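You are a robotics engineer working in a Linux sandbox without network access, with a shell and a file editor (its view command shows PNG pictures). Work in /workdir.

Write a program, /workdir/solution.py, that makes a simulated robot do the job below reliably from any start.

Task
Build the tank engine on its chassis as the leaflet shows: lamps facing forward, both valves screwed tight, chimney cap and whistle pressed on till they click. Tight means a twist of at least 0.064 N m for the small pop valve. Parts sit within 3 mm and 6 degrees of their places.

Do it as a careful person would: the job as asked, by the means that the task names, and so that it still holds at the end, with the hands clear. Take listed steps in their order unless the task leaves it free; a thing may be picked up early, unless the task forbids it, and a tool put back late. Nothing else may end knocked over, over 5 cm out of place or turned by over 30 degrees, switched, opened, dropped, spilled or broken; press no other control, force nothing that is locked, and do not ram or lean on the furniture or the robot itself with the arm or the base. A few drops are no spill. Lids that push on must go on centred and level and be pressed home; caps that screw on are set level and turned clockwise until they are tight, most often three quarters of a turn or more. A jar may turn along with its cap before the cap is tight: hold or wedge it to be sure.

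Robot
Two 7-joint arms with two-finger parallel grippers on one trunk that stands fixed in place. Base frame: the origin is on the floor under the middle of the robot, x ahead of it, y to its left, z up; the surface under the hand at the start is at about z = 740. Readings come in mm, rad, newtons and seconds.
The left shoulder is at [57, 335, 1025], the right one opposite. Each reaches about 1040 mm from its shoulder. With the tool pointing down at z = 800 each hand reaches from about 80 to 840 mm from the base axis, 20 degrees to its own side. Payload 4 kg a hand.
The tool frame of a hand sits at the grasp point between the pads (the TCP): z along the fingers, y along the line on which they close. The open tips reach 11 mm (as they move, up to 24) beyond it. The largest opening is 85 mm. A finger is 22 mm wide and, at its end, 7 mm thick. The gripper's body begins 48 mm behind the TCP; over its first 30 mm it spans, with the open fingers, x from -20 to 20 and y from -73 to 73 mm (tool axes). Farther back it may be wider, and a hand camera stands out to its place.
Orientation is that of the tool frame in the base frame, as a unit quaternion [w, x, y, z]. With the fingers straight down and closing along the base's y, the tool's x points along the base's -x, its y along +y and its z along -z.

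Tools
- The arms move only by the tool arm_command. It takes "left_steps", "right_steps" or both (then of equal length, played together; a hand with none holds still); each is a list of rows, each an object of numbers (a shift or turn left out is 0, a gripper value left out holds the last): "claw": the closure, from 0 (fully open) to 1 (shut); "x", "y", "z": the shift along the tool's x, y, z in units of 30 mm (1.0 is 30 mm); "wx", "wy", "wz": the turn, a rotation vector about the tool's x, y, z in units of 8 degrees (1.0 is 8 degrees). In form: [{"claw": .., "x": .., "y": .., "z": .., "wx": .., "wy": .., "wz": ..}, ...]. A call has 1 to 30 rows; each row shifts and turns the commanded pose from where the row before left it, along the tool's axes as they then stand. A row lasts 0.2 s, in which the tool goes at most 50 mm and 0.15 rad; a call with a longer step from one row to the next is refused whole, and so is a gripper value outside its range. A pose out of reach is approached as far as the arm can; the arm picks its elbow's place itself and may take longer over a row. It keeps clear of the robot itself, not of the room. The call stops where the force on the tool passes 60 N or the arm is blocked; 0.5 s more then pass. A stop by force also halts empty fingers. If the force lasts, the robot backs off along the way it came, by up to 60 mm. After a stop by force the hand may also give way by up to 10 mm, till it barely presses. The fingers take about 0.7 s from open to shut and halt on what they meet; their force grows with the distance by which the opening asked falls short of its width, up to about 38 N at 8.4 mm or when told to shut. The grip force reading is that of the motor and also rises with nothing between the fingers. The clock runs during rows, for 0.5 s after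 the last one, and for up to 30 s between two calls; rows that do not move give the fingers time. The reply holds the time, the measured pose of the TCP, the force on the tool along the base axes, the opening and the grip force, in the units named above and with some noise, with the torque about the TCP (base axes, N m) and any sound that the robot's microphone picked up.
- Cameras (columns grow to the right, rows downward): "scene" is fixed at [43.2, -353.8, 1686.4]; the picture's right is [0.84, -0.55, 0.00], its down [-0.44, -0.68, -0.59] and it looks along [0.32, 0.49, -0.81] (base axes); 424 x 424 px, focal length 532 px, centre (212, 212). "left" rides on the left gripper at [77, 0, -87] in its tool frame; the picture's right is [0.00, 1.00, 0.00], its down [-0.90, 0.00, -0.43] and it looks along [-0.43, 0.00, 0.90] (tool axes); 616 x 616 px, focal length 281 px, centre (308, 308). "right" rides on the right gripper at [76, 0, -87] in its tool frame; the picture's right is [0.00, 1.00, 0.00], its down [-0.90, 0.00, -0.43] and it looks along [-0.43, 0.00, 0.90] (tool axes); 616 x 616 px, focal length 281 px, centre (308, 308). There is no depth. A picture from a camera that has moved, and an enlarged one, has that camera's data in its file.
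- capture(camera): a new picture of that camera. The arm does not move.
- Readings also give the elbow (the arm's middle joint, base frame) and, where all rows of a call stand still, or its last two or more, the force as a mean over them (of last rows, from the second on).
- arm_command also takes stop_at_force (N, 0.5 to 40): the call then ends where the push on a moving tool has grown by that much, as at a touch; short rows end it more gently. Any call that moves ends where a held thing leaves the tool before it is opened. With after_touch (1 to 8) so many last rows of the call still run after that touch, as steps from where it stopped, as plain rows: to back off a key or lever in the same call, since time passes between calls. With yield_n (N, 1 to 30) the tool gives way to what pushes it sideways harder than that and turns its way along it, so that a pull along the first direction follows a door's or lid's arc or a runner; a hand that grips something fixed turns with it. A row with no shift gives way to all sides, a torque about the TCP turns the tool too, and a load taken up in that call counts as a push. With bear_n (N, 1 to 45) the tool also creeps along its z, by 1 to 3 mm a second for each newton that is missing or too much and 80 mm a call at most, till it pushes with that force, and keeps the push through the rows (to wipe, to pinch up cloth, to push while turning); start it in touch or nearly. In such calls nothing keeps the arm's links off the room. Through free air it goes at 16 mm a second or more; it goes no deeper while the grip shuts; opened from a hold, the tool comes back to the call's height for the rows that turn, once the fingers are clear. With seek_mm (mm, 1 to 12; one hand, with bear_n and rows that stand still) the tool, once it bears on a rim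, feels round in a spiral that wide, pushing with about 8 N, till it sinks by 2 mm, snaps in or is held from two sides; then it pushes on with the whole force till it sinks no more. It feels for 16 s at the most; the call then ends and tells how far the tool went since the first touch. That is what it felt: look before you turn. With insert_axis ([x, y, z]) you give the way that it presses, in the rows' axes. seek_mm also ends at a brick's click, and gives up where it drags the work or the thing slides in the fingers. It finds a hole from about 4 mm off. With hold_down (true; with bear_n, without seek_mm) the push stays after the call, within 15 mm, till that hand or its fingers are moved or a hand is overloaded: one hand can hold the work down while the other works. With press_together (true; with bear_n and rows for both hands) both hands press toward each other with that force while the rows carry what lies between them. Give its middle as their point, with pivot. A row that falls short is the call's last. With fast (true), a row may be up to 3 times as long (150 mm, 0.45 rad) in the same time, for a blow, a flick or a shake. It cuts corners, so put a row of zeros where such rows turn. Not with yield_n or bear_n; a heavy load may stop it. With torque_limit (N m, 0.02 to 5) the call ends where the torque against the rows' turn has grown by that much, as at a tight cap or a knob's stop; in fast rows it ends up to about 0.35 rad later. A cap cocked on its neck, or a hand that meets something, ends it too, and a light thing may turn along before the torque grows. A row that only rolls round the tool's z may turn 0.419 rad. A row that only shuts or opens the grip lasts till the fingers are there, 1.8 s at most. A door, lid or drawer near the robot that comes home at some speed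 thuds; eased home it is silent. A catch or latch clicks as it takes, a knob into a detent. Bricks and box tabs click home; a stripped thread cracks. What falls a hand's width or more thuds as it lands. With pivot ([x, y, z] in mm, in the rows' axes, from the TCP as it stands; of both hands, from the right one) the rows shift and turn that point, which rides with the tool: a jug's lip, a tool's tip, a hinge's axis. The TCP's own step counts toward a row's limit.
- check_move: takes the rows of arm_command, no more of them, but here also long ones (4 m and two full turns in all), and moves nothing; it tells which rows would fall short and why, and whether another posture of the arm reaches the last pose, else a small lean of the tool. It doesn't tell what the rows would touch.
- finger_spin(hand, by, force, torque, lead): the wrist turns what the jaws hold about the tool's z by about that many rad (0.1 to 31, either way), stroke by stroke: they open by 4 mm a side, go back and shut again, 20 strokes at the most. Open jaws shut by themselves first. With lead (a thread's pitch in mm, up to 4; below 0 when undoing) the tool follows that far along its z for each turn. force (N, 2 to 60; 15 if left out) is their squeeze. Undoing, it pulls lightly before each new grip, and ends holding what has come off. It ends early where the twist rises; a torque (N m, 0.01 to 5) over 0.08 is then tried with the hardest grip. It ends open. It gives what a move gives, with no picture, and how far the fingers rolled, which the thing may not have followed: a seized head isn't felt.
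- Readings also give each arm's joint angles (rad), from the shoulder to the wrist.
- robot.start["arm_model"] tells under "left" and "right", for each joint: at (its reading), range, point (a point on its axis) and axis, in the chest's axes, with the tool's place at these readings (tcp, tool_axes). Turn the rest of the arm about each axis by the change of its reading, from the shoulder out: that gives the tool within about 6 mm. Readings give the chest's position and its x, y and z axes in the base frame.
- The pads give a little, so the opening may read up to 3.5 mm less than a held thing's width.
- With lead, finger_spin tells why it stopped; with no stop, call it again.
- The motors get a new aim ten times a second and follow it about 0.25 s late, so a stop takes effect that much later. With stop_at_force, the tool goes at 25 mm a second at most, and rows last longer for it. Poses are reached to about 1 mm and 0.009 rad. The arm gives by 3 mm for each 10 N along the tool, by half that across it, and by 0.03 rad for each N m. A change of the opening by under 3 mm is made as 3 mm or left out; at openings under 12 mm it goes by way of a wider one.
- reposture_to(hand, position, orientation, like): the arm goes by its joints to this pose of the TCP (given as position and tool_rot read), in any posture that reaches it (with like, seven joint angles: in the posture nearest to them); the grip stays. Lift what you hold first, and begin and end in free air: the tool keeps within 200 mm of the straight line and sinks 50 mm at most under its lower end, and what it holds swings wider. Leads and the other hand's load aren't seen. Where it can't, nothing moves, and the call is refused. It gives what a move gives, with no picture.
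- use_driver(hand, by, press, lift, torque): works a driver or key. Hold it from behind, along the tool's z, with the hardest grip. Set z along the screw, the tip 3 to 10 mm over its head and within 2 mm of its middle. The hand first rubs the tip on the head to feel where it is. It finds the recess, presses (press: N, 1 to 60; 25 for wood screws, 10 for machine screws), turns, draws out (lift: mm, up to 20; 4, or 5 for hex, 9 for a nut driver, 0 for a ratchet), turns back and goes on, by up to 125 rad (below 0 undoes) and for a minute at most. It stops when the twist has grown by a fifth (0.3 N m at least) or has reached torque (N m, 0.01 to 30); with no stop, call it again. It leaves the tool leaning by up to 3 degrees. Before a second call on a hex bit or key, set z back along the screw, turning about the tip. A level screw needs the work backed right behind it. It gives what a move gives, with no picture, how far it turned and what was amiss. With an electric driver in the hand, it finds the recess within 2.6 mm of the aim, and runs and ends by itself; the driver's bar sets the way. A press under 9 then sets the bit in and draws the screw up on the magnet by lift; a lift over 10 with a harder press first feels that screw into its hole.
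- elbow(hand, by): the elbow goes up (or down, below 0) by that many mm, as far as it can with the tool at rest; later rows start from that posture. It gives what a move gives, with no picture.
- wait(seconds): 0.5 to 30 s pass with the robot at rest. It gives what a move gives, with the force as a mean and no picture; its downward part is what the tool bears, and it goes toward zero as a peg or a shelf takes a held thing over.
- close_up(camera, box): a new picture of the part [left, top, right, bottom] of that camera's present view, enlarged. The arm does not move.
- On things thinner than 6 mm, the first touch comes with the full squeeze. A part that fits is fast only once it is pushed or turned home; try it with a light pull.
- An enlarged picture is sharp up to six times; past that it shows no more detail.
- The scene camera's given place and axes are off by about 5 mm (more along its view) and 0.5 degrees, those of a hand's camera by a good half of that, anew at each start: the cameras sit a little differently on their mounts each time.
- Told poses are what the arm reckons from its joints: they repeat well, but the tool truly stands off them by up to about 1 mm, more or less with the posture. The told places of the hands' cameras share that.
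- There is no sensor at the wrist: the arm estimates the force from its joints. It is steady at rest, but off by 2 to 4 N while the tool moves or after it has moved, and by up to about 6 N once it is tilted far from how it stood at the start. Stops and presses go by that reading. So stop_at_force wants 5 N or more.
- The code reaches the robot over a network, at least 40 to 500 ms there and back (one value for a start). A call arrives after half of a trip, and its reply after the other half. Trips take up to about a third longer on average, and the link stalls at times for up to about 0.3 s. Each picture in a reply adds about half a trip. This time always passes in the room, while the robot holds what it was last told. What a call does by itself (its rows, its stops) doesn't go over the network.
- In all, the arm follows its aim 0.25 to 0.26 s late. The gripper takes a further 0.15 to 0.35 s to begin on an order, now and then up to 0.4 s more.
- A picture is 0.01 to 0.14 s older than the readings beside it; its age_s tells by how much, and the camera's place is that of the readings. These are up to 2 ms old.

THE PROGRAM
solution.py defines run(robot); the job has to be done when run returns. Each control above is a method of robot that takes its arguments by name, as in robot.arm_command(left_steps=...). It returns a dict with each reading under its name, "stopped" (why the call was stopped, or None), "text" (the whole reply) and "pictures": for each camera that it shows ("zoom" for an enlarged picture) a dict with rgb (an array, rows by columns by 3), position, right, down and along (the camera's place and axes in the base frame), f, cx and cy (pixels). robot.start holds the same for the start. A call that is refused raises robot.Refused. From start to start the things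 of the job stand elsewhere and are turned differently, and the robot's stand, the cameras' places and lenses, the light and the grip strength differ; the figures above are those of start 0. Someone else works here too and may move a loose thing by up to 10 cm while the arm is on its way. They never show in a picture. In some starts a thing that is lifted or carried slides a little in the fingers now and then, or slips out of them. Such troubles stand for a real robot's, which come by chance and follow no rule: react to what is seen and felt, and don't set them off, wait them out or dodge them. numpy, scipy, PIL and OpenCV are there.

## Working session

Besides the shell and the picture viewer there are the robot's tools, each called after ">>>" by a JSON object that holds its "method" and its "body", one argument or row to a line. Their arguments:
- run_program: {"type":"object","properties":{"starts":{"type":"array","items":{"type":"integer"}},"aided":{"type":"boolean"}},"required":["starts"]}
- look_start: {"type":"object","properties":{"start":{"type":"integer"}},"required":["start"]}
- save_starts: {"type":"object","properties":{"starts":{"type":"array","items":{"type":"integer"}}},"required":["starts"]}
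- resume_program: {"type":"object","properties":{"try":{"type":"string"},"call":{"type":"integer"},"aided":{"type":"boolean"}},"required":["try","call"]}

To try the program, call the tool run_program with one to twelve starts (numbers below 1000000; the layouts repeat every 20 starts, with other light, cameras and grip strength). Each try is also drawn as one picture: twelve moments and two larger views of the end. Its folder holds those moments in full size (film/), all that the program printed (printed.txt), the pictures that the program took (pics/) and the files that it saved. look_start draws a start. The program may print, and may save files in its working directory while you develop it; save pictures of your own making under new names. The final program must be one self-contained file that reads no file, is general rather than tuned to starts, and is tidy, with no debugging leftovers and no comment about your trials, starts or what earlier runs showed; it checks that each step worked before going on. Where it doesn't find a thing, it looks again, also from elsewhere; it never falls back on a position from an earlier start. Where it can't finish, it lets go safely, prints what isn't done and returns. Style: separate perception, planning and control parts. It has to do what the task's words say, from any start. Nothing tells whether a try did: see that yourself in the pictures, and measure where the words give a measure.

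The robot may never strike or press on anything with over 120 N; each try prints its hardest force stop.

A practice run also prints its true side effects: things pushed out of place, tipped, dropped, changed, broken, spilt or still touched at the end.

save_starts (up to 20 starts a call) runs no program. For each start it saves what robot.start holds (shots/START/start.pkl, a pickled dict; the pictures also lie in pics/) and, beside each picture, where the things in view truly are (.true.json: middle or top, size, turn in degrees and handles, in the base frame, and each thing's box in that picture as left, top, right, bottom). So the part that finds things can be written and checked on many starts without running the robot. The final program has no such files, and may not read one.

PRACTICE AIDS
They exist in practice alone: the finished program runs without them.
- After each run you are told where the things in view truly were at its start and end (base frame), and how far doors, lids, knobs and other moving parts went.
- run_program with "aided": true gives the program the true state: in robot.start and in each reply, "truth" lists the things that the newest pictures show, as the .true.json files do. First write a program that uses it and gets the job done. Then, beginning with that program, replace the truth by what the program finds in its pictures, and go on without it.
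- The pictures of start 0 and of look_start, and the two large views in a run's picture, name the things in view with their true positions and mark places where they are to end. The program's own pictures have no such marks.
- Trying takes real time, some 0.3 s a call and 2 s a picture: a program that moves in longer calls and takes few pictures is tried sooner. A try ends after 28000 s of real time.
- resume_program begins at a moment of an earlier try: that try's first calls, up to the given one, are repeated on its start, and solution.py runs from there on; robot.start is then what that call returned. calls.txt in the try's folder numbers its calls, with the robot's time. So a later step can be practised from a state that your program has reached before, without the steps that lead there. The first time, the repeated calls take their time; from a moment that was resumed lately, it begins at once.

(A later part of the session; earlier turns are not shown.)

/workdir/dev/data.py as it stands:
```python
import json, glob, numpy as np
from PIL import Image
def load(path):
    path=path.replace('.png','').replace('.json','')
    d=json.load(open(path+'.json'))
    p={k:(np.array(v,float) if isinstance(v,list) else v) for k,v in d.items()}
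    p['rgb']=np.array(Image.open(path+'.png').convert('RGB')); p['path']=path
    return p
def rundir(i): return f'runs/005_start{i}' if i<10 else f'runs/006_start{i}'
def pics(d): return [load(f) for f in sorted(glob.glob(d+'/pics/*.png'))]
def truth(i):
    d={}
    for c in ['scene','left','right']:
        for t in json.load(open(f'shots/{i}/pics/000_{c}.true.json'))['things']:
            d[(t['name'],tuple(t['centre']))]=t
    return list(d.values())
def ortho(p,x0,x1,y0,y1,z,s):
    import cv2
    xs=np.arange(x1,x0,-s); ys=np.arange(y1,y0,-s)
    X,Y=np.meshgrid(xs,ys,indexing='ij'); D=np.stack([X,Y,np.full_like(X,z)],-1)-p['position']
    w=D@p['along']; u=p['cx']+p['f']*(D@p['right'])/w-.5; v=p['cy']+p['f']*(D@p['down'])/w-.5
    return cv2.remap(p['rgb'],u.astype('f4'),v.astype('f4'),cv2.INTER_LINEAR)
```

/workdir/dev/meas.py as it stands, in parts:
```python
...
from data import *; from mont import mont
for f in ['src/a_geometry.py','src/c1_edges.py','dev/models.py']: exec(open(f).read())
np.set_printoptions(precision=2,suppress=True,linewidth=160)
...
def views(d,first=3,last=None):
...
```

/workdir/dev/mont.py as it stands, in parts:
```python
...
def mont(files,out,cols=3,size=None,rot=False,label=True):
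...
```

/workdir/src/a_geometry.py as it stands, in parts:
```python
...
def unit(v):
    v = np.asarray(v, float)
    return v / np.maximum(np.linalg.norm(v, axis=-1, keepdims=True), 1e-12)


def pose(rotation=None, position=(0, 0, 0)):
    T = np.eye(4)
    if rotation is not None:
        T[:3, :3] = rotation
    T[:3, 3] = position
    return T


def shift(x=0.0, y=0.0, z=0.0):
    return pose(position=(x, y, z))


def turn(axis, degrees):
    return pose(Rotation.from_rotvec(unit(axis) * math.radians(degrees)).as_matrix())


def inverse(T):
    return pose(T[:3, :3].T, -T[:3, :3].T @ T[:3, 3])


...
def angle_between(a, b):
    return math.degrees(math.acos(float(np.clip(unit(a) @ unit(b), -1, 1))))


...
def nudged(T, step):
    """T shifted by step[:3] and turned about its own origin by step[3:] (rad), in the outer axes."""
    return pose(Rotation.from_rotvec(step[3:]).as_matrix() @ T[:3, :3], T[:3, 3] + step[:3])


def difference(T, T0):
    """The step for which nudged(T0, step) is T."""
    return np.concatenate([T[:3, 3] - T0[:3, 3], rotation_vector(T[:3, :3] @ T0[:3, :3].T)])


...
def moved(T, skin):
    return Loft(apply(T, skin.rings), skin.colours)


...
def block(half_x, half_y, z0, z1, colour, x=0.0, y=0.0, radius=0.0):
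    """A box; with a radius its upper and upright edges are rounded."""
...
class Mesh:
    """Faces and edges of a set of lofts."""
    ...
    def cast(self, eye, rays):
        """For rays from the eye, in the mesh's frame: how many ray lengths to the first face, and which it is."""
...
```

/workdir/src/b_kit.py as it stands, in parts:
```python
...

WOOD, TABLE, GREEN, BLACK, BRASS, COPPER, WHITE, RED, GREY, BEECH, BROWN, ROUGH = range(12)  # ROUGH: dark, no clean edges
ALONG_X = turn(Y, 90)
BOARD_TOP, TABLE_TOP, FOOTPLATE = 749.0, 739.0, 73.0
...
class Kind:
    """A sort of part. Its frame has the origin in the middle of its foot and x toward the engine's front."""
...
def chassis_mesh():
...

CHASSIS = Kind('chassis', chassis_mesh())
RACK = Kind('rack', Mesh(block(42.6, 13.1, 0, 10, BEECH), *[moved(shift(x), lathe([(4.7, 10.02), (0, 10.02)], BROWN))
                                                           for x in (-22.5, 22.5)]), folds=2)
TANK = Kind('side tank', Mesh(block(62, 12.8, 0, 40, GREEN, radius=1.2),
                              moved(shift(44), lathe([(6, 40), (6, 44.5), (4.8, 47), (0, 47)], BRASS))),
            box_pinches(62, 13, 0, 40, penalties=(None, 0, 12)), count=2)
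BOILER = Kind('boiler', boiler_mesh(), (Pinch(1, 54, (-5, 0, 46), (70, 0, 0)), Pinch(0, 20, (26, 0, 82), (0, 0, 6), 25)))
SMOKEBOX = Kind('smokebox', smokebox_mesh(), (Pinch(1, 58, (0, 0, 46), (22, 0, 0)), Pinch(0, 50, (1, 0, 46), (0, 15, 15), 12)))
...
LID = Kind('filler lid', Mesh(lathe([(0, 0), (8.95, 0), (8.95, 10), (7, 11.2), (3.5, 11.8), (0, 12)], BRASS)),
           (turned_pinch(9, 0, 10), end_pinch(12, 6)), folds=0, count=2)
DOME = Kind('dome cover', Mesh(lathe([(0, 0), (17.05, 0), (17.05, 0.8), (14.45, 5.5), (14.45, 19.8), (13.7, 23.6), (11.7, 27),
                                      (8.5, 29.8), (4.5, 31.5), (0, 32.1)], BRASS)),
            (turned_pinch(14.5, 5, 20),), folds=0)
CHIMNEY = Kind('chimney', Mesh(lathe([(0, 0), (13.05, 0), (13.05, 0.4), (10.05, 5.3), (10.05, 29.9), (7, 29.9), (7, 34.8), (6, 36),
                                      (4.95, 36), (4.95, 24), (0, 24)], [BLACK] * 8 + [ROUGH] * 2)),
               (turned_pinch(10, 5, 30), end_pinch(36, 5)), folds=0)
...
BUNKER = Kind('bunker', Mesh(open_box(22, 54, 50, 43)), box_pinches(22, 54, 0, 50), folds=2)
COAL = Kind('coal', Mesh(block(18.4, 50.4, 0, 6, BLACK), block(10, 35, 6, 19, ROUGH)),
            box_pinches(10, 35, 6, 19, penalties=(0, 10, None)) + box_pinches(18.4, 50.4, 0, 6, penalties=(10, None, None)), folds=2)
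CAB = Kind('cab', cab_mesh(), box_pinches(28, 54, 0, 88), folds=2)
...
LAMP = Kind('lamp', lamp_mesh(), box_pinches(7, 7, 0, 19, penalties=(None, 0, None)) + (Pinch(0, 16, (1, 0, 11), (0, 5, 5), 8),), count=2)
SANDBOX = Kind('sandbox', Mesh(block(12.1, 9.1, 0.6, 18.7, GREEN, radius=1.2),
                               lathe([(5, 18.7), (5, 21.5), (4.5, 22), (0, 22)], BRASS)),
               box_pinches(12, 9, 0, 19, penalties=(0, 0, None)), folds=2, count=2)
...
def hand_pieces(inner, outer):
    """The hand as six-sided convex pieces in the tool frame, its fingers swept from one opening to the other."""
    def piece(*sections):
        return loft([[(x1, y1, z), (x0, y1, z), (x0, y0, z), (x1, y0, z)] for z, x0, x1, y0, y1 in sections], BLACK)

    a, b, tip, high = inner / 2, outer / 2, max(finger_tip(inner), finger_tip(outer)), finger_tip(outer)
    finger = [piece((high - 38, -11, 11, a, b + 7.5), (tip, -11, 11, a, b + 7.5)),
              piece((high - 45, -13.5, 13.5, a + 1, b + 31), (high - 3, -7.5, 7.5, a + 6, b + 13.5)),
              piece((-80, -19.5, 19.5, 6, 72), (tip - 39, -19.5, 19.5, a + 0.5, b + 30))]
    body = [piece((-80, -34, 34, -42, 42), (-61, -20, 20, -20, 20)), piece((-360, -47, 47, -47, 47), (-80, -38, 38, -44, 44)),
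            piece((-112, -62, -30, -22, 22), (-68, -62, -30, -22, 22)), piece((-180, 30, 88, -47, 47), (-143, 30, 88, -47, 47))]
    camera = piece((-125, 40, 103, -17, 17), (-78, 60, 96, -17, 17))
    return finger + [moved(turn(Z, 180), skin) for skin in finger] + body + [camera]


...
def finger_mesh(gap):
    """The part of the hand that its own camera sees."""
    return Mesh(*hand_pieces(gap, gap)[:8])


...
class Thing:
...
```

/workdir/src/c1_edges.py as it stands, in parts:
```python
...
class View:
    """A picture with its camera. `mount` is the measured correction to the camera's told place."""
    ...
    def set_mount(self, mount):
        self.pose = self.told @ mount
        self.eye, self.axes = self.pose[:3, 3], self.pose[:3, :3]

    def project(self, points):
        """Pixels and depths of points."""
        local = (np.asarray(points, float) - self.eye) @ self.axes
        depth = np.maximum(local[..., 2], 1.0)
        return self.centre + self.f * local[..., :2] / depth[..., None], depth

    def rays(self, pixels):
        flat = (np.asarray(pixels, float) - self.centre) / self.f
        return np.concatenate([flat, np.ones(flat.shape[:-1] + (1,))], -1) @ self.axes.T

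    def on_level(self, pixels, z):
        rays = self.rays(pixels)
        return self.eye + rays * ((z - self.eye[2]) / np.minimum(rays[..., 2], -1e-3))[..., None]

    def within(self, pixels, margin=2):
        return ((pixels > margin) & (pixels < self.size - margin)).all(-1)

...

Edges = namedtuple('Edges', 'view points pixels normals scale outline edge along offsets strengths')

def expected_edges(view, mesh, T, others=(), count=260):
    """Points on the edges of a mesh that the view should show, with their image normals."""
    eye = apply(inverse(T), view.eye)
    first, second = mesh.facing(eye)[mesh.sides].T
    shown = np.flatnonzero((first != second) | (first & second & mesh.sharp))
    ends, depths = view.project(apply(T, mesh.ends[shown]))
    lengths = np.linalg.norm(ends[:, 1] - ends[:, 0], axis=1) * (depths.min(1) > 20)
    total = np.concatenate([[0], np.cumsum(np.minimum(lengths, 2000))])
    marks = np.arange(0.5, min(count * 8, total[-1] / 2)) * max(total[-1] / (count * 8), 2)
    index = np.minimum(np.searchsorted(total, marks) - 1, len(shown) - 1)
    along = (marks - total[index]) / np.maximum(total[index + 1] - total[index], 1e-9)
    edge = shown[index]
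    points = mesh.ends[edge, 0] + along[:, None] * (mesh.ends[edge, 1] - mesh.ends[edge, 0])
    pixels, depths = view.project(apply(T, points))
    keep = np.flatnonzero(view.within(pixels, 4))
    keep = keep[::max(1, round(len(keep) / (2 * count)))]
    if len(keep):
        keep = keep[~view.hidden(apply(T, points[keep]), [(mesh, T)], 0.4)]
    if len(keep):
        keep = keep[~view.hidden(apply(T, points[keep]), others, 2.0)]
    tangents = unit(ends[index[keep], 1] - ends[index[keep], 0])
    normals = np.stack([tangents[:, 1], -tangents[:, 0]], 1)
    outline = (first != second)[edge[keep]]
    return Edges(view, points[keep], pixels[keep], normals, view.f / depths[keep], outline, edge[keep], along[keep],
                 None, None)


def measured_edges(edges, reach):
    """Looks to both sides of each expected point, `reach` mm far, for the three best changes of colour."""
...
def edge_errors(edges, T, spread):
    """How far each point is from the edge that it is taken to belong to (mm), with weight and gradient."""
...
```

View /workdir/view/b.png

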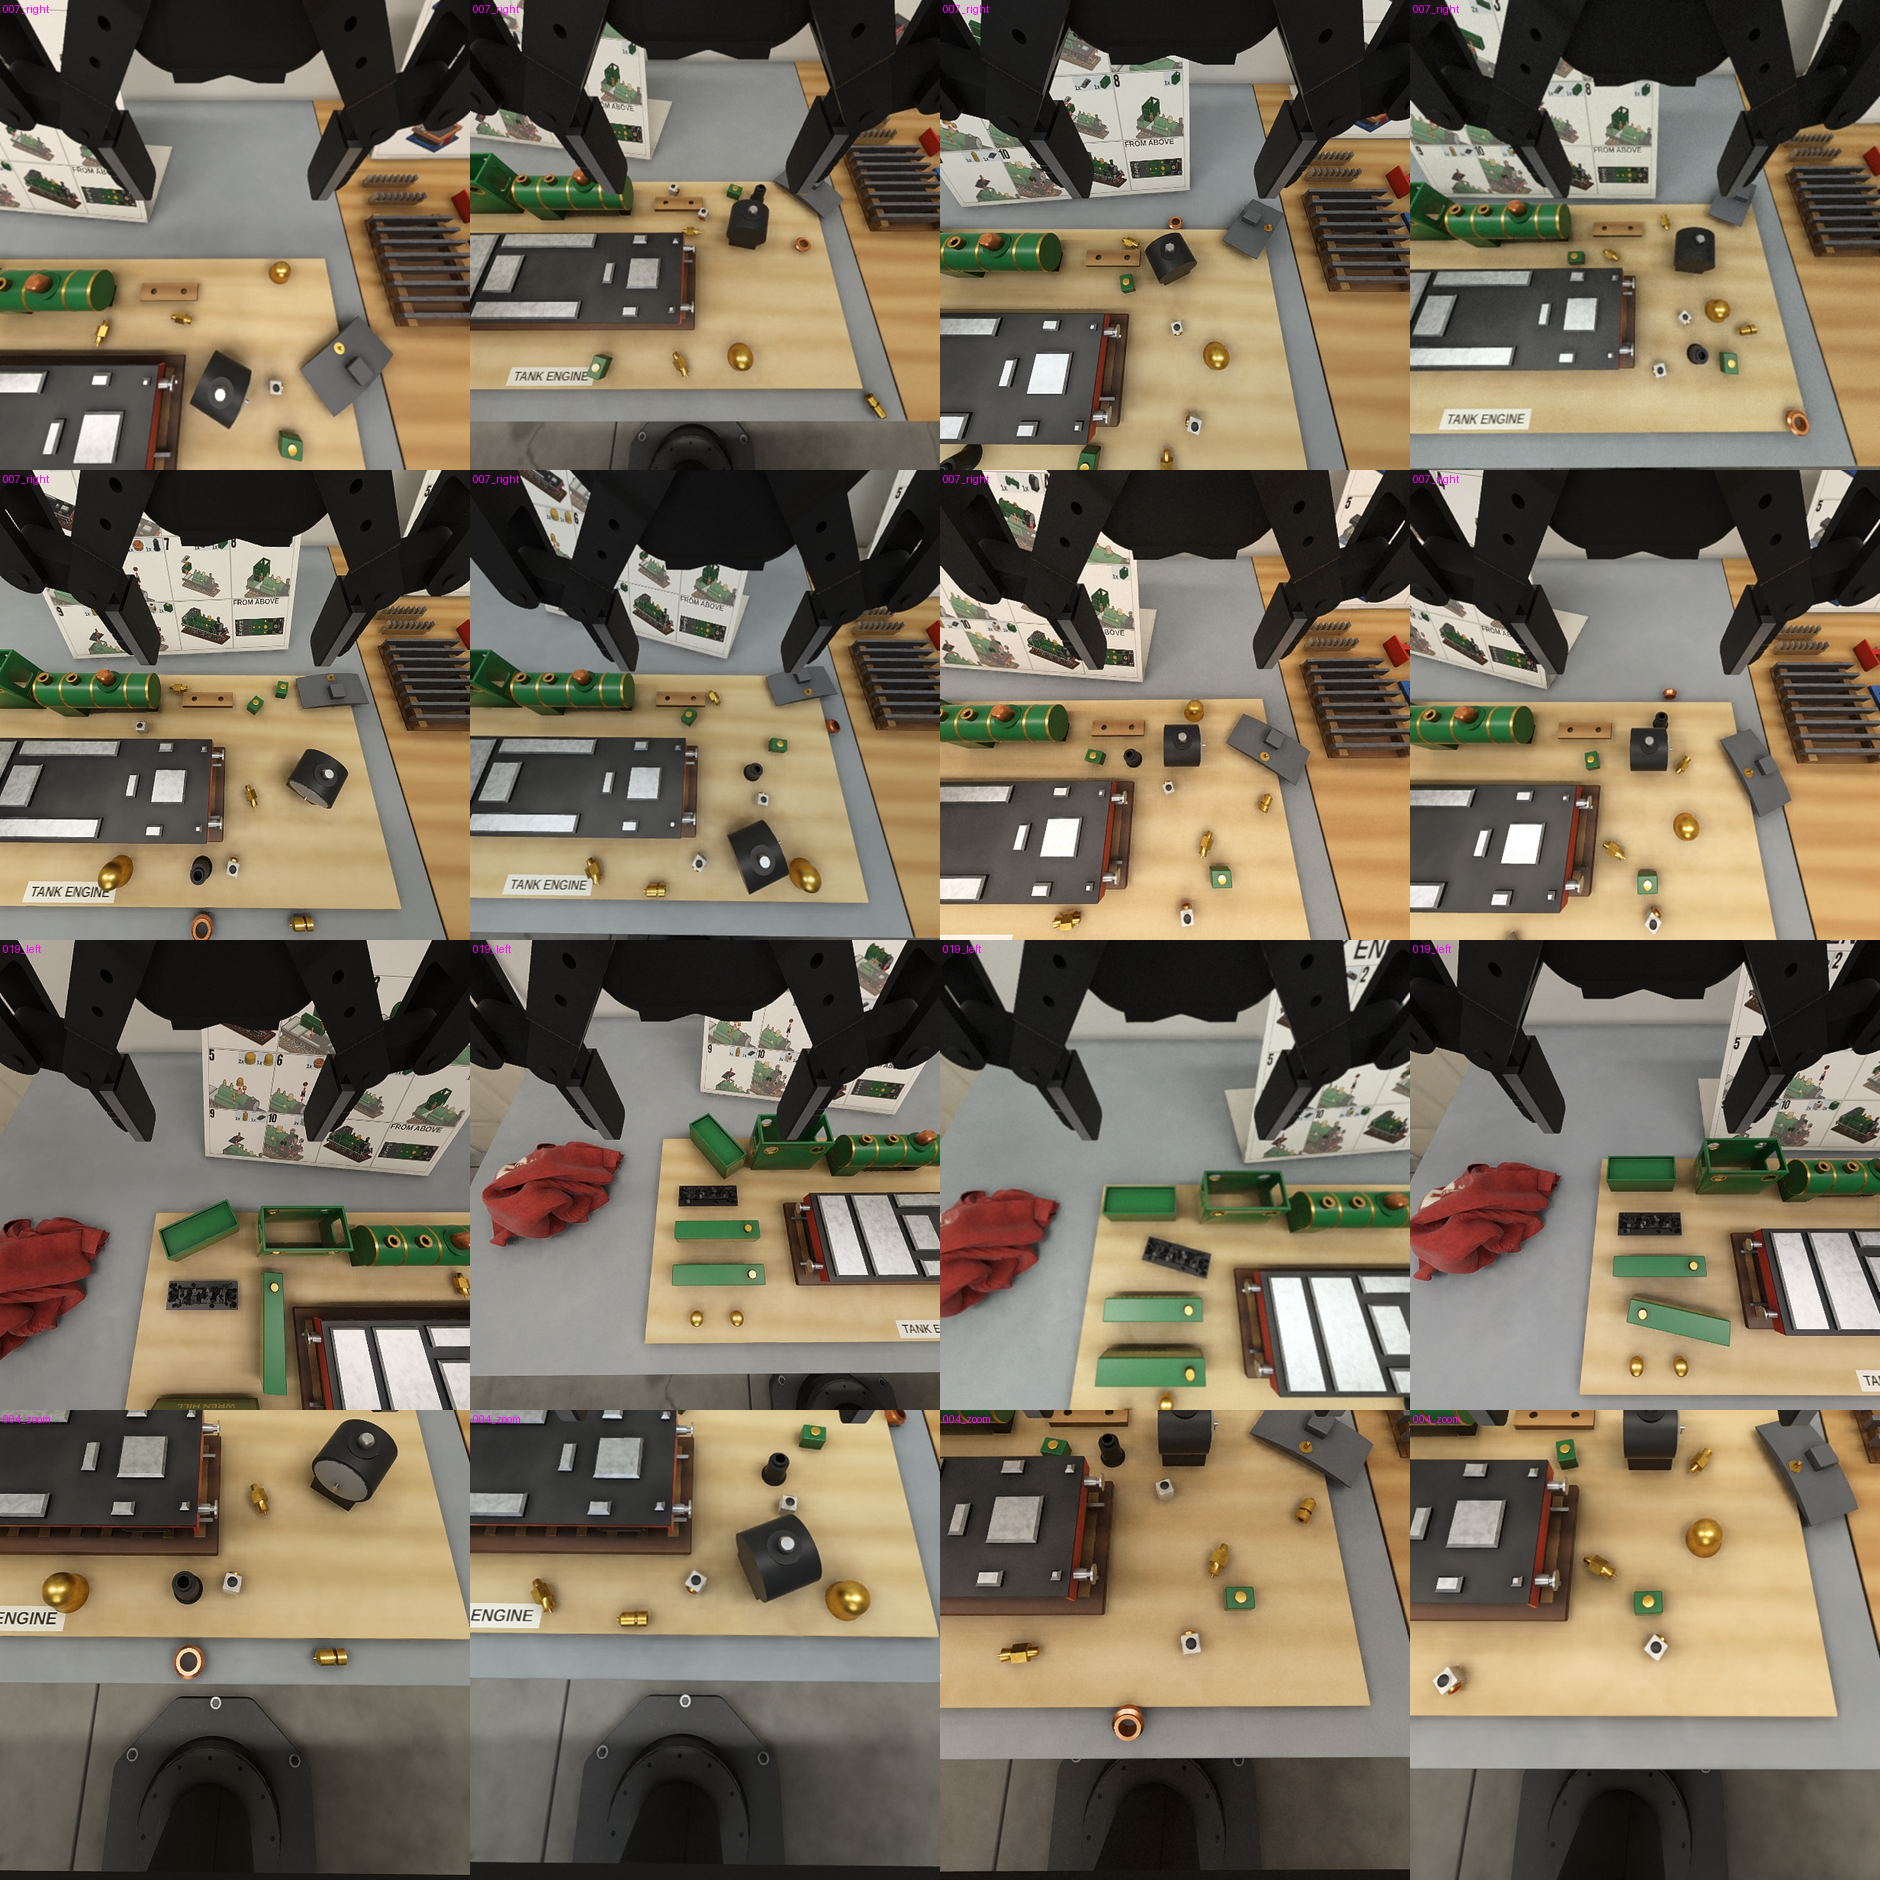

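```bash
cd /workdir && python3 - <<'E'
s=open('src/c1_edges.py').read()
s=s.replace("""    shown = np.flatnonzero((first != second) | (first & second & mesh.sharp))
""","""    rough = (mesh.colours[mesh.sides] == ROUGH).T
    shown = np.flatnonzero(((first != second) | (first & second & mesh.sharp)) & ~(rough[0] & rough[1]))
""")
s=s.replace("Edges = namedtuple('Edges', 'view points pixels normals scale outline edge along offsets strengths')","Edges = namedtuple('Edges', 'view points pixels normals scale outline edge along offsets strengths')")
s+='''

Fit = namedtuple('Fit', 'pose support shown')


def looseness(T, shifts, turns, axes=np.eye(3), pivot=None):
    """The information matrix of a pose that is known to so many mm along, and degrees about, the given axes."""
    lever = np.zeros(3) if pivot is None else pivot - T[:3, 3]
    change = np.block([[axes.T, axes.T @ np.cross(np.eye(3), lever).T], [np.zeros((3, 3)), axes.T]])
    sigmas = np.concatenate([np.broadcast_to(shifts, 3), np.radians(np.broadcast_to(turns, 3))])
    return change.T @ np.diag(sigmas ** -2.0) @ change


def fit(mesh, start, views, known, others=(), reaches=(4, 2, 1), mount=None):
    """The pose near `start` at which the edges of a mesh lie on those in the views.

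    `known` tells how well the start is known. With `mount`, the camera's mount is found as well and
    set in the views. The result tells what share of the edges was found, and on how many points.
    """
    T, supports = start, []
    for reach in reaches:
        expected = [expected_edges(view, mesh, T, others) for view in views]
        found = [measured_edges(edges, reach) for edges in expected if len(edges.points) >= 8]
        for spread in np.geomspace(0.6 * reach, 0.22 * reach, 5):
            normal, right, supports = np.zeros((12, 12)), np.zeros(12), []
            normal[:6, :6], right[:6] = known, -known @ difference(T, start)
            normal[6:, 6:] = looseness(np.eye(4), 3.0, 0.4) * (1e12 if mount is None else 1)
            right[6:] = 0 if mount is None else -normal[6:, 6:] @ difference(mount, np.eye(4))
            for edges in found:
                errors, weights, gradient, points, support = edge_errors(edges, T, spread)
                axes = edges.view.told[:3, :3]
                slopes = np.hstack([gradient, np.cross(points - T[:3, 3], gradient),
                                    -gradient @ axes, -np.cross(points - edges.view.eye, gradient) @ axes])
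                weights = weights * 40 / max(len(errors), 150) / np.maximum(max(0.3, spread), 0.7 / edges.scale) ** 2
                normal += slopes.T @ (slopes * weights[:, None])
                right += slopes.T @ (weights * errors)
                supports.append(support)
            step = np.linalg.solve(normal, right)
            T = nudged(T, step[:6])
            if mount is not None:
                mount = nudged(mount, step[6:])
                for view in views:
                    view.set_mount(mount)
    supports = np.concatenate(supports + [[]])
    return Fit(T, float(supports.sum() / max(len(supports), 1)), len(supports))
'''
s=s.replace("""        self.pose = self.told @ mount
""","""        self.mount, self.pose = mount, self.told @ mount
""")
open('src/c1_edges.py','w').write(s)
E
cat > dev/lib.py <<'E'
import sys,pickle,os,glob,time; sys.path.insert(0,'/workdir/dev')
from data import *; from mont import mont
for _f in sorted(glob.glob('/workdir/src/[a-z]*.py')): exec(compile(open(_f).read(),_f,'exec'))
np.set_printoptions(precision=2,suppress=True,linewidth=170)
def draw(view,bodies,crop=None,size=None,gain=1,others=None,rot=True):
    im=view.rgb.copy(); P=[]
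    for i,(m,T) in enumerate(bodies):
        e=expected_edges(view,m,T,[b for j,b in enumerate(bodies) if j!=i] if others is None else others,count=400); P.append(e.pixels)
    P=np.concatenate(P+[np.zeros((0,2))]); size=size or im.shape[0]
    if crop and len(P): c=(P.min(0)+P.max(0))/2; h=(P.max(0)-P.min(0)).max()*.5*crop
    else: c=view.size/2; h=view.size[0]/2
    s=size/(2*h); M=np.array([[s,0,size/2-s*(c[0]-.5)-.5],[0,s,size/2-s*(c[1]-.5)-.5]])
    im=cv2.warpAffine(im,M,(size,size),flags=cv2.INTER_CUBIC if s>=1 else cv2.INTER_AREA)
    if gain!=1: im=(255*(im/255.)**(1/gain)).astype('u1')
    for q in (P-c)*s+size/2:
        if 0<=q[0]<size and 0<=q[1]<size: im[int(q[1]),int(q[0])]=(255,0,255)
    return im[::-1,::-1].copy() if rot else im
CAM=pose(np.array([[0,1,0],[-.903,0,-.43],[-.43,0,.903]]).T,(76.5,0,-87))
def hviews(d,last=None,gap=85.):
    out=[]; cams={}
    for p in pics(d)[:last]:
        t=p['path'].split('_')[-1]
        if t!='zoom': cams[t]=p['position']
        hand=min(cams,key=lambda c:np.linalg.norm(cams[c]-p['position']))
        if hand=='scene': continue
        v=View(p); v.blockers=[(finger_mesh(gap),v.told@inverse(CAM))]; v.hand=hand; v.zoom=t=='zoom'; v.path=p['path']; out.append(v)
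    return out
def up(x,y,yaw,z=749): return shift(x,y,z)@turn(Z,yaw)
E
cat > /tmp/t.py <<'E'
exec(open('dev/lib.py').read())
V=hviews('runs/003_start0'); c=pickle.load(open('dev/cal0.pkl','rb'))
ims=[]
for v in V[:5]:
    v.set_mount(c['mounts'][v.hand]); print(v.path,v.eye)
    ims.append(draw(v,[(CHASSIS.mesh,c['T'])]+[(m,T) for m,T in v.blockers],rot=False))
mont(ims+['start0/pics/000_scene.png'],'view/a.png',3)
E
python3 /tmp/t.py
```

```text
runs/003_start0/pics/000_left [ 383.47  296.07 1122.23]
runs/003_start0/pics/000_right [ 454.98 -108.68 1107.57]
runs/003_start0/pics/002_left [ 456.23  201.05 1109.76]
runs/003_start0/pics/004_left [ 455.95  201.47 1100.92]
runs/003_start0/pics/005_zoom [ 456.05  201.47 1100.92]
```

View /workdir/view/a.png

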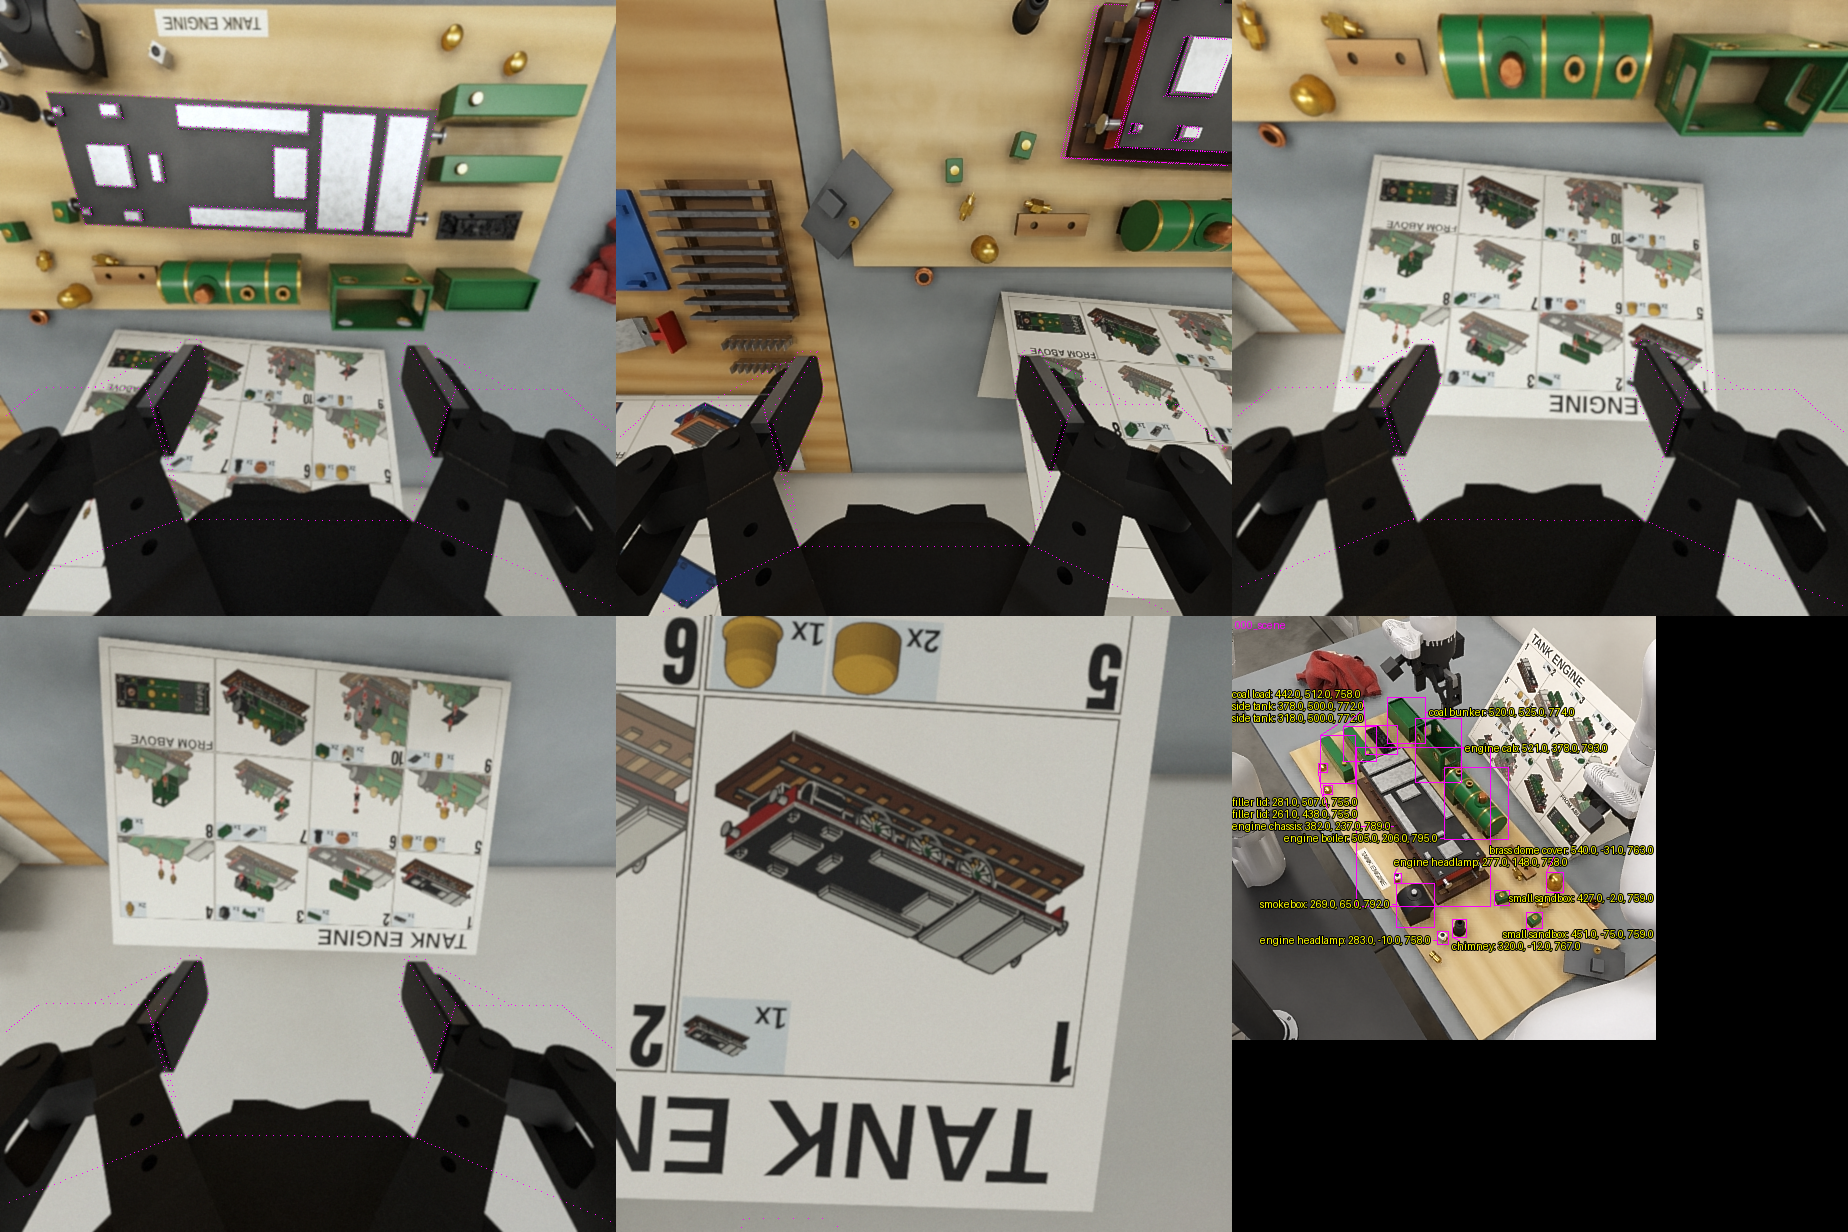

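```bash
cd /workdir && sed -i 's/piece((-80, -34, 34, -42, 42), (-61, -20, 20, -20, 20))/piece((-80, -38, 38, -42, 42), (-50, -21, 21, -17, 17))/' src/b_kit.py && cat > /tmp/t.py <<'E'
exec(open('dev/lib.py').read())
V=hviews('runs/003_start0'); c=pickle.load(open('dev/cal0.pkl','rb'))
for v in V: v.set_mount(c['mounts'][v.hand])
v=V[3]
a,b=v.on_level(np.array([[99,21],[510,66.]]),740); print(a,b,np.linalg.norm(a-b))
e=unit(b-a)
for q,p0 in (([113,329],a),([476,338],b)):
    r=v.rays(np.array(q,float)); t=((p0-v.eye)@e)/(r@e); P=v.eye+t*r; print(P,np.linalg.norm(P-p0),angle_between(P-p0,Z))
print(V[1].on_level(np.array([[978-616,397],[1002-616,293.]]),739))
# board corners
V=hviews('runs/005_start0')
for v in V: v.set_mount(c['mounts'][v.hand])
ims=[]
for v in V:
    if not v.zoom and '000' not in v.path:
        p=dict(rgb=v.rgb,position=v.eye,right=v.axes[:,0],down=v.axes[:,1],along=v.axes[:,2],f=v.f,cx=308,cy=308)
        ims.append(ortho(p,150,650,-300,700,749,1))
im=np.concatenate([ims[0],ims[2]],0); Image.fromarray(im).save('view/a.png')
E
python3 /tmp/t.py
```

```text
[604.13  -4.22 740.  ] [641.81 419.4  740.  ] 425.29747347415656
[ 755.16  -17.66 1005.61] 305.8422642192876 29.722164087434813
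[ 790.58  406.17 1004.21] 303.5050052453178 29.481001125421407
[[798.33 -13.01 739.  ]
 [606.38   4.36 739.  ]]
```

View /workdir/view/a.png

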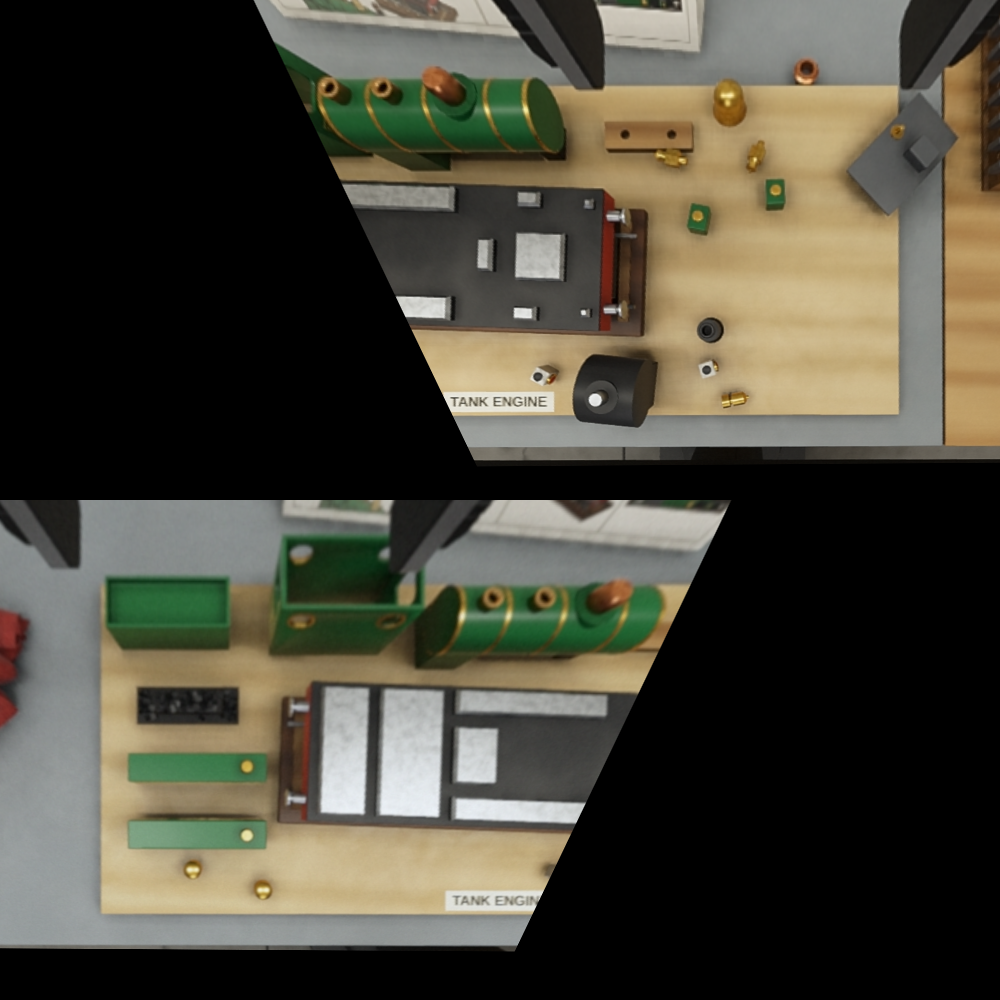

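```bash
cd /workdir && python3 - <<'E'
s=open('src/b_kit.py').read()
s=s.replace("""CHASSIS = Kind('chassis', chassis_mesh())
""","""BOARD = Kind('board', Mesh(block(165, 400, 0, BOARD_TOP - TABLE_TOP, WOOD)), folds=2)
CARD = Kind('leaflet', Mesh(moved(turn(Y, 30) @ shift(1), block(1, 211, 0, 301, PAPER))))
CHASSIS = Kind('chassis', chassis_mesh())
""").replace("BROWN, ROUGH = range(12)  # ROUGH: dark, no clean edges","BROWN, PAPER, ROUGH = range(13)  # ROUGH: no clean edges")
open('src/b_kit.py','w').write(s)
E
cat > dev/col0.py <<'E'
exec(open('dev/lib.py').read())
NAMES={'side tank':TANK,'filler lid':LID,'small sandbox':SANDBOX,'engine headlamp':LAMP,'smokebox':SMOKEBOX,'engine boiler':BOILER,'chimney':CHIMNEY,'brass dome cover':DOME,'coal bunker':BUNKER,'coal load':COAL,'engine cab':CAB,'engine chassis':CHASSIS}
def true_things(i):
    return [Thing(NAMES[t['name']],up(t['centre'][0],t['centre'][1],t['yaw'],t['foot_top_z'][0])) for t in truth(i) if t['name'] in NAMES]
if __name__=='__main__':
  out=[]
  for i in range(20):
    th=true_things(i); ch=[t for t in th if t.kind is CHASSIS][0]
    for v in hviews(rundir(i)):
        if not v.zoom or v.f>600: continue
        g=np.stack(np.meshgrid(np.arange(2,616,3),np.arange(2,616,3)),-1).astype(float)+.5; sh=g.shape[:2]; rays=v.rays(g.reshape(-1,2))
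        depth=np.full(len(rays),np.inf); lab=np.full(len(rays),-1); who=np.full(len(rays),-1)
        for k,t in enumerate(th):
            if not v.within(v.project(t.middle)[0],-100): continue
            f=fit(t.kind.mesh,t.pose,[v],looseness(t.pose,[4,4,.3],[.1,.1,1]),[o.body for o in th if o is not t],reaches=(7,4,2))
            r,face=v.cast(t.kind.mesh,f.pose,rays); m=r<depth; depth[m]=r[m]; lab[m]=t.kind.mesh.colours[face[m]] if f.support>.4 else 99; who[m]=k
        for m_,T in v.blockers: lab[v.cast(m_,T,rays)[0]<np.inf]=99
        P=v.on_level(g.reshape(-1,2),749); d=P-ch.pose[:3,3]
        lab[(lab==-1)&(abs(d[:,0])<125)&(abs(d[:,1])<340)]=WOOD
        L=lab.reshape(sh).astype('f4'); K=np.ones((3,3),'u1'); ok=(cv2.erode(L,K)==cv2.dilate(L,K)).ravel()
        rgb=cv2.GaussianBlur(v.rgb,(0,0),.8)[2::3,2::3].reshape(-1,3).astype(float)
        if (ok&(lab==WOOD)).sum()<500: continue
        ref=np.median(rgb[ok&(lab==WOOD)],0)
        tb=(lab==-1)&(d[:,1]>440)&(d[:,1]<480)&(P[:,0]>250); lab[tb]=TABLE
        sel=ok&(lab>=0)&(lab<99)
        out.append(dict(start=i,path=v.path,ref=ref,rgb=rgb[sel],lab=lab[sel],who=np.array([th[k].kind.name if k>=0 else '' for k in who[sel]])))
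    print(i,[o['ref'] for o in out if o['start']==i])
  pickle.dump(out,open('/tmp/col.pkl','wb'))
E
time python3 dev/col0.py
```

```text
0 [array([174., 149., 104.]), array([187., 161., 115.]), array([203., 181., 138.]), array([165., 144., 106.]), array([171., 147., 108.]), array([181., 160., 119.])]
1 [array([191., 160., 113.]), array([177., 149., 106.]), array([180., 154., 116.]), array([203., 175., 132.]), array([173., 147., 107.]), array([184., 158., 117.])]
2 [array([195., 164., 117.]), array([183., 155., 112.]), array([189., 163., 119.]), array([143., 119.,  85.]), array([151., 126.,  90.]), array([187., 157., 113.])]
3 [array([189., 162., 114.]), array([208., 180., 131.]), array([208., 174., 126.]), array([197., 164., 118.]), array([220., 183., 131.]), array([207., 172., 123.])]
4 [array([196., 163., 114.]), array([200., 166., 118.]), array([190., 166., 121.]), array([204., 178., 131.]), array([188., 163., 117.]), array([185., 160., 114.])]
5 [array([174., 149., 104.]), array([192. , 166. , 118.5]), array([174., 153., 110.]), array([176., 148., 106.]), array([205., 178., 130.]), array([195., 167., 119.])]
6 [array([161., 137., 101.]), array([172., 148., 110.]), array([176., 148., 107.]), array([184., 153., 110.]), array([191., 160., 115.]), array([185., 156., 113.])]
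7 [array([191., 167., 121.]), array([179., 156., 114.]), array([192., 171., 127.]), array([191., 166., 121.]), array([177., 152., 106.]), array([223., 199., 147.])]
8 [array([174., 152., 108.]), array([180., 159., 117.]), array([173., 150., 108.]), array([169., 142., 105.]), array([180., 152., 111.]), array([206., 177., 132.])]
9 [array([185., 158., 112.]), array([193., 165., 119.]), array([184., 162., 121.]), array([204., 183., 140.]), array([203., 180., 136.]), array([197., 173., 128.])]
10 [array([194., 178., 132.]), array([204., 185., 138.]), array([196., 168., 123.]), array([188., 160., 118.]), array([190., 162., 120.]), array([216., 189., 140.])]
11 [array([190., 163., 114.]), array([187., 162., 116.]), array([185., 165., 120.]), array([187., 166., 124.]), array([192., 170., 124.]), array([214., 191., 141.])]
12 [array([201., 164., 115.]), array([202., 166., 119.]), array([182., 164., 124.]), array([191., 175., 137.]), array([214., 194., 148.]), array([187., 166., 125.])]
13 [array([192., 168., 124.]), array([188., 166., 123.]), array([192., 173., 125.]), array([211., 187., 137.]), array([212., 190., 138.]), array([222., 200., 147.])]
14 [array([199., 170., 120.]), array([209., 179., 128.]), array([210., 182., 133.]), array([194., 174., 132.]), array([201., 175., 130.]), array([199., 173., 126.])]
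15 [array([188., 157., 110.]), array([199., 165., 117.]), array([160., 147., 115.]), array([149., 131., 100.]), array([134., 115.,  84.]), array([166., 149., 114.])]
16 [array([190., 157., 114.]), array([222., 185., 136.]), array([208., 181., 138.]), array([189., 164., 125.]), array([193., 168., 126.]), array([205., 179., 135.])]
17 [array([229., 193., 135.]), array([214., 184., 131.]), array([224., 200., 147.]), array([191., 174., 133.]), array([220., 197., 146.]), array([197., 174., 127.])]
18 [array([210., 179., 128.]), array([188., 160., 115.]), array([188., 171., 130.]), array([176., 153., 113.]), array([176., 152., 108.]), array([170., 151., 111.])]
19 [array([194., 168., 118.]), array([183., 158., 113.]), array([195., 172., 126.]), array([220., 196., 145.]), array([186., 160., 114.]), array([212., 187., 137.])]
real	1m2.112s
user	1m33.653s
sys	0m1.536s
```

```bash
cd /workdir && cat > /tmp/t.py <<'E'
exec(open('dev/lib.py').read())
D=pickle.load(open('/tmp/col.pkl','rb'))
F=np.concatenate([np.log((d['rgb']+12)/(d['ref']+12)) for d in D]); lab=np.concatenate([d['lab'] for d in D])
F=np.stack([F[:,1],F[:,0]-F[:,1],F[:,1]-F[:,2]],1)
N='WOOD TABLE GREEN BLACK BRASS COPPER WHITE RED GREY BEECH BROWN PAPER ROUGH'.split()
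ims=[]
for m in (WOOD,TABLE,GREEN,BLACK,BRASS,COPPER,WHITE,BROWN):
    f=F[lab==m]; print(N[m],len(f),np.percentile(f,[5,50,95],axis=0).T.ravel())
    for (i,j,r) in ((1,2,[[-1,1],[-.8,1.2]]),(0,2,[[-2.5,.6],[-.8,1.2]])):
        H=np.histogram2d(f[:,i],f[:,j],110,r)[0]; H=np.log1p(H/H.max()*300); im=cv2.resize((H/H.max()*255).astype('u1').T[::-1],(220,220),interpolation=0); im=cv2.cvtColor(im,cv2.COLOR_GRAY2RGB)
        x0=int((0-r[0][0])/(r[0][1]-r[0][0])*220); y0=220-int(.8/2*220); im[y0,:,0]=160; im[:,x0,0]=160
        cv2.putText(im,N[m]+(' a-b' if i else ' L-b'),(3,12),0,.4,(0,255,255)); ims.append(im)
mont(ims,'view/a.png',8)
E
python3 /tmp/t.py
```

```text
WOOD 1285702 [-0.91  0.    0.17 -0.11 -0.    0.07 -0.25 -0.01  0.07]
TABLE 100368 [-0.33 -0.06  0.06 -0.16 -0.14 -0.09 -0.29 -0.27 -0.22]
GREEN 239628 [-1.24 -0.51 -0.06 -0.93 -0.53 -0.02 -0.03  0.23  0.35]
BLACK 281082 [-1.35 -0.84 -0.55 -0.14 -0.11 -0.07 -0.29 -0.26 -0.21]
BRASS 14402 [-0.69 -0.31  0.34 -0.1   0.12  0.29 -0.04  0.59  0.88]
COPPER 1674 [-1.45 -0.7  -0.26 -0.29  0.31  0.42  0.18  0.27  0.69]
WHITE 154811 [-0.1   0.22  0.44 -0.16 -0.12 -0.1  -0.31 -0.27 -0.24]
BROWN 24902 [-1.55 -0.87 -0.59  0.05  0.13  0.22 -0.15 -0.08  0.04]
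```

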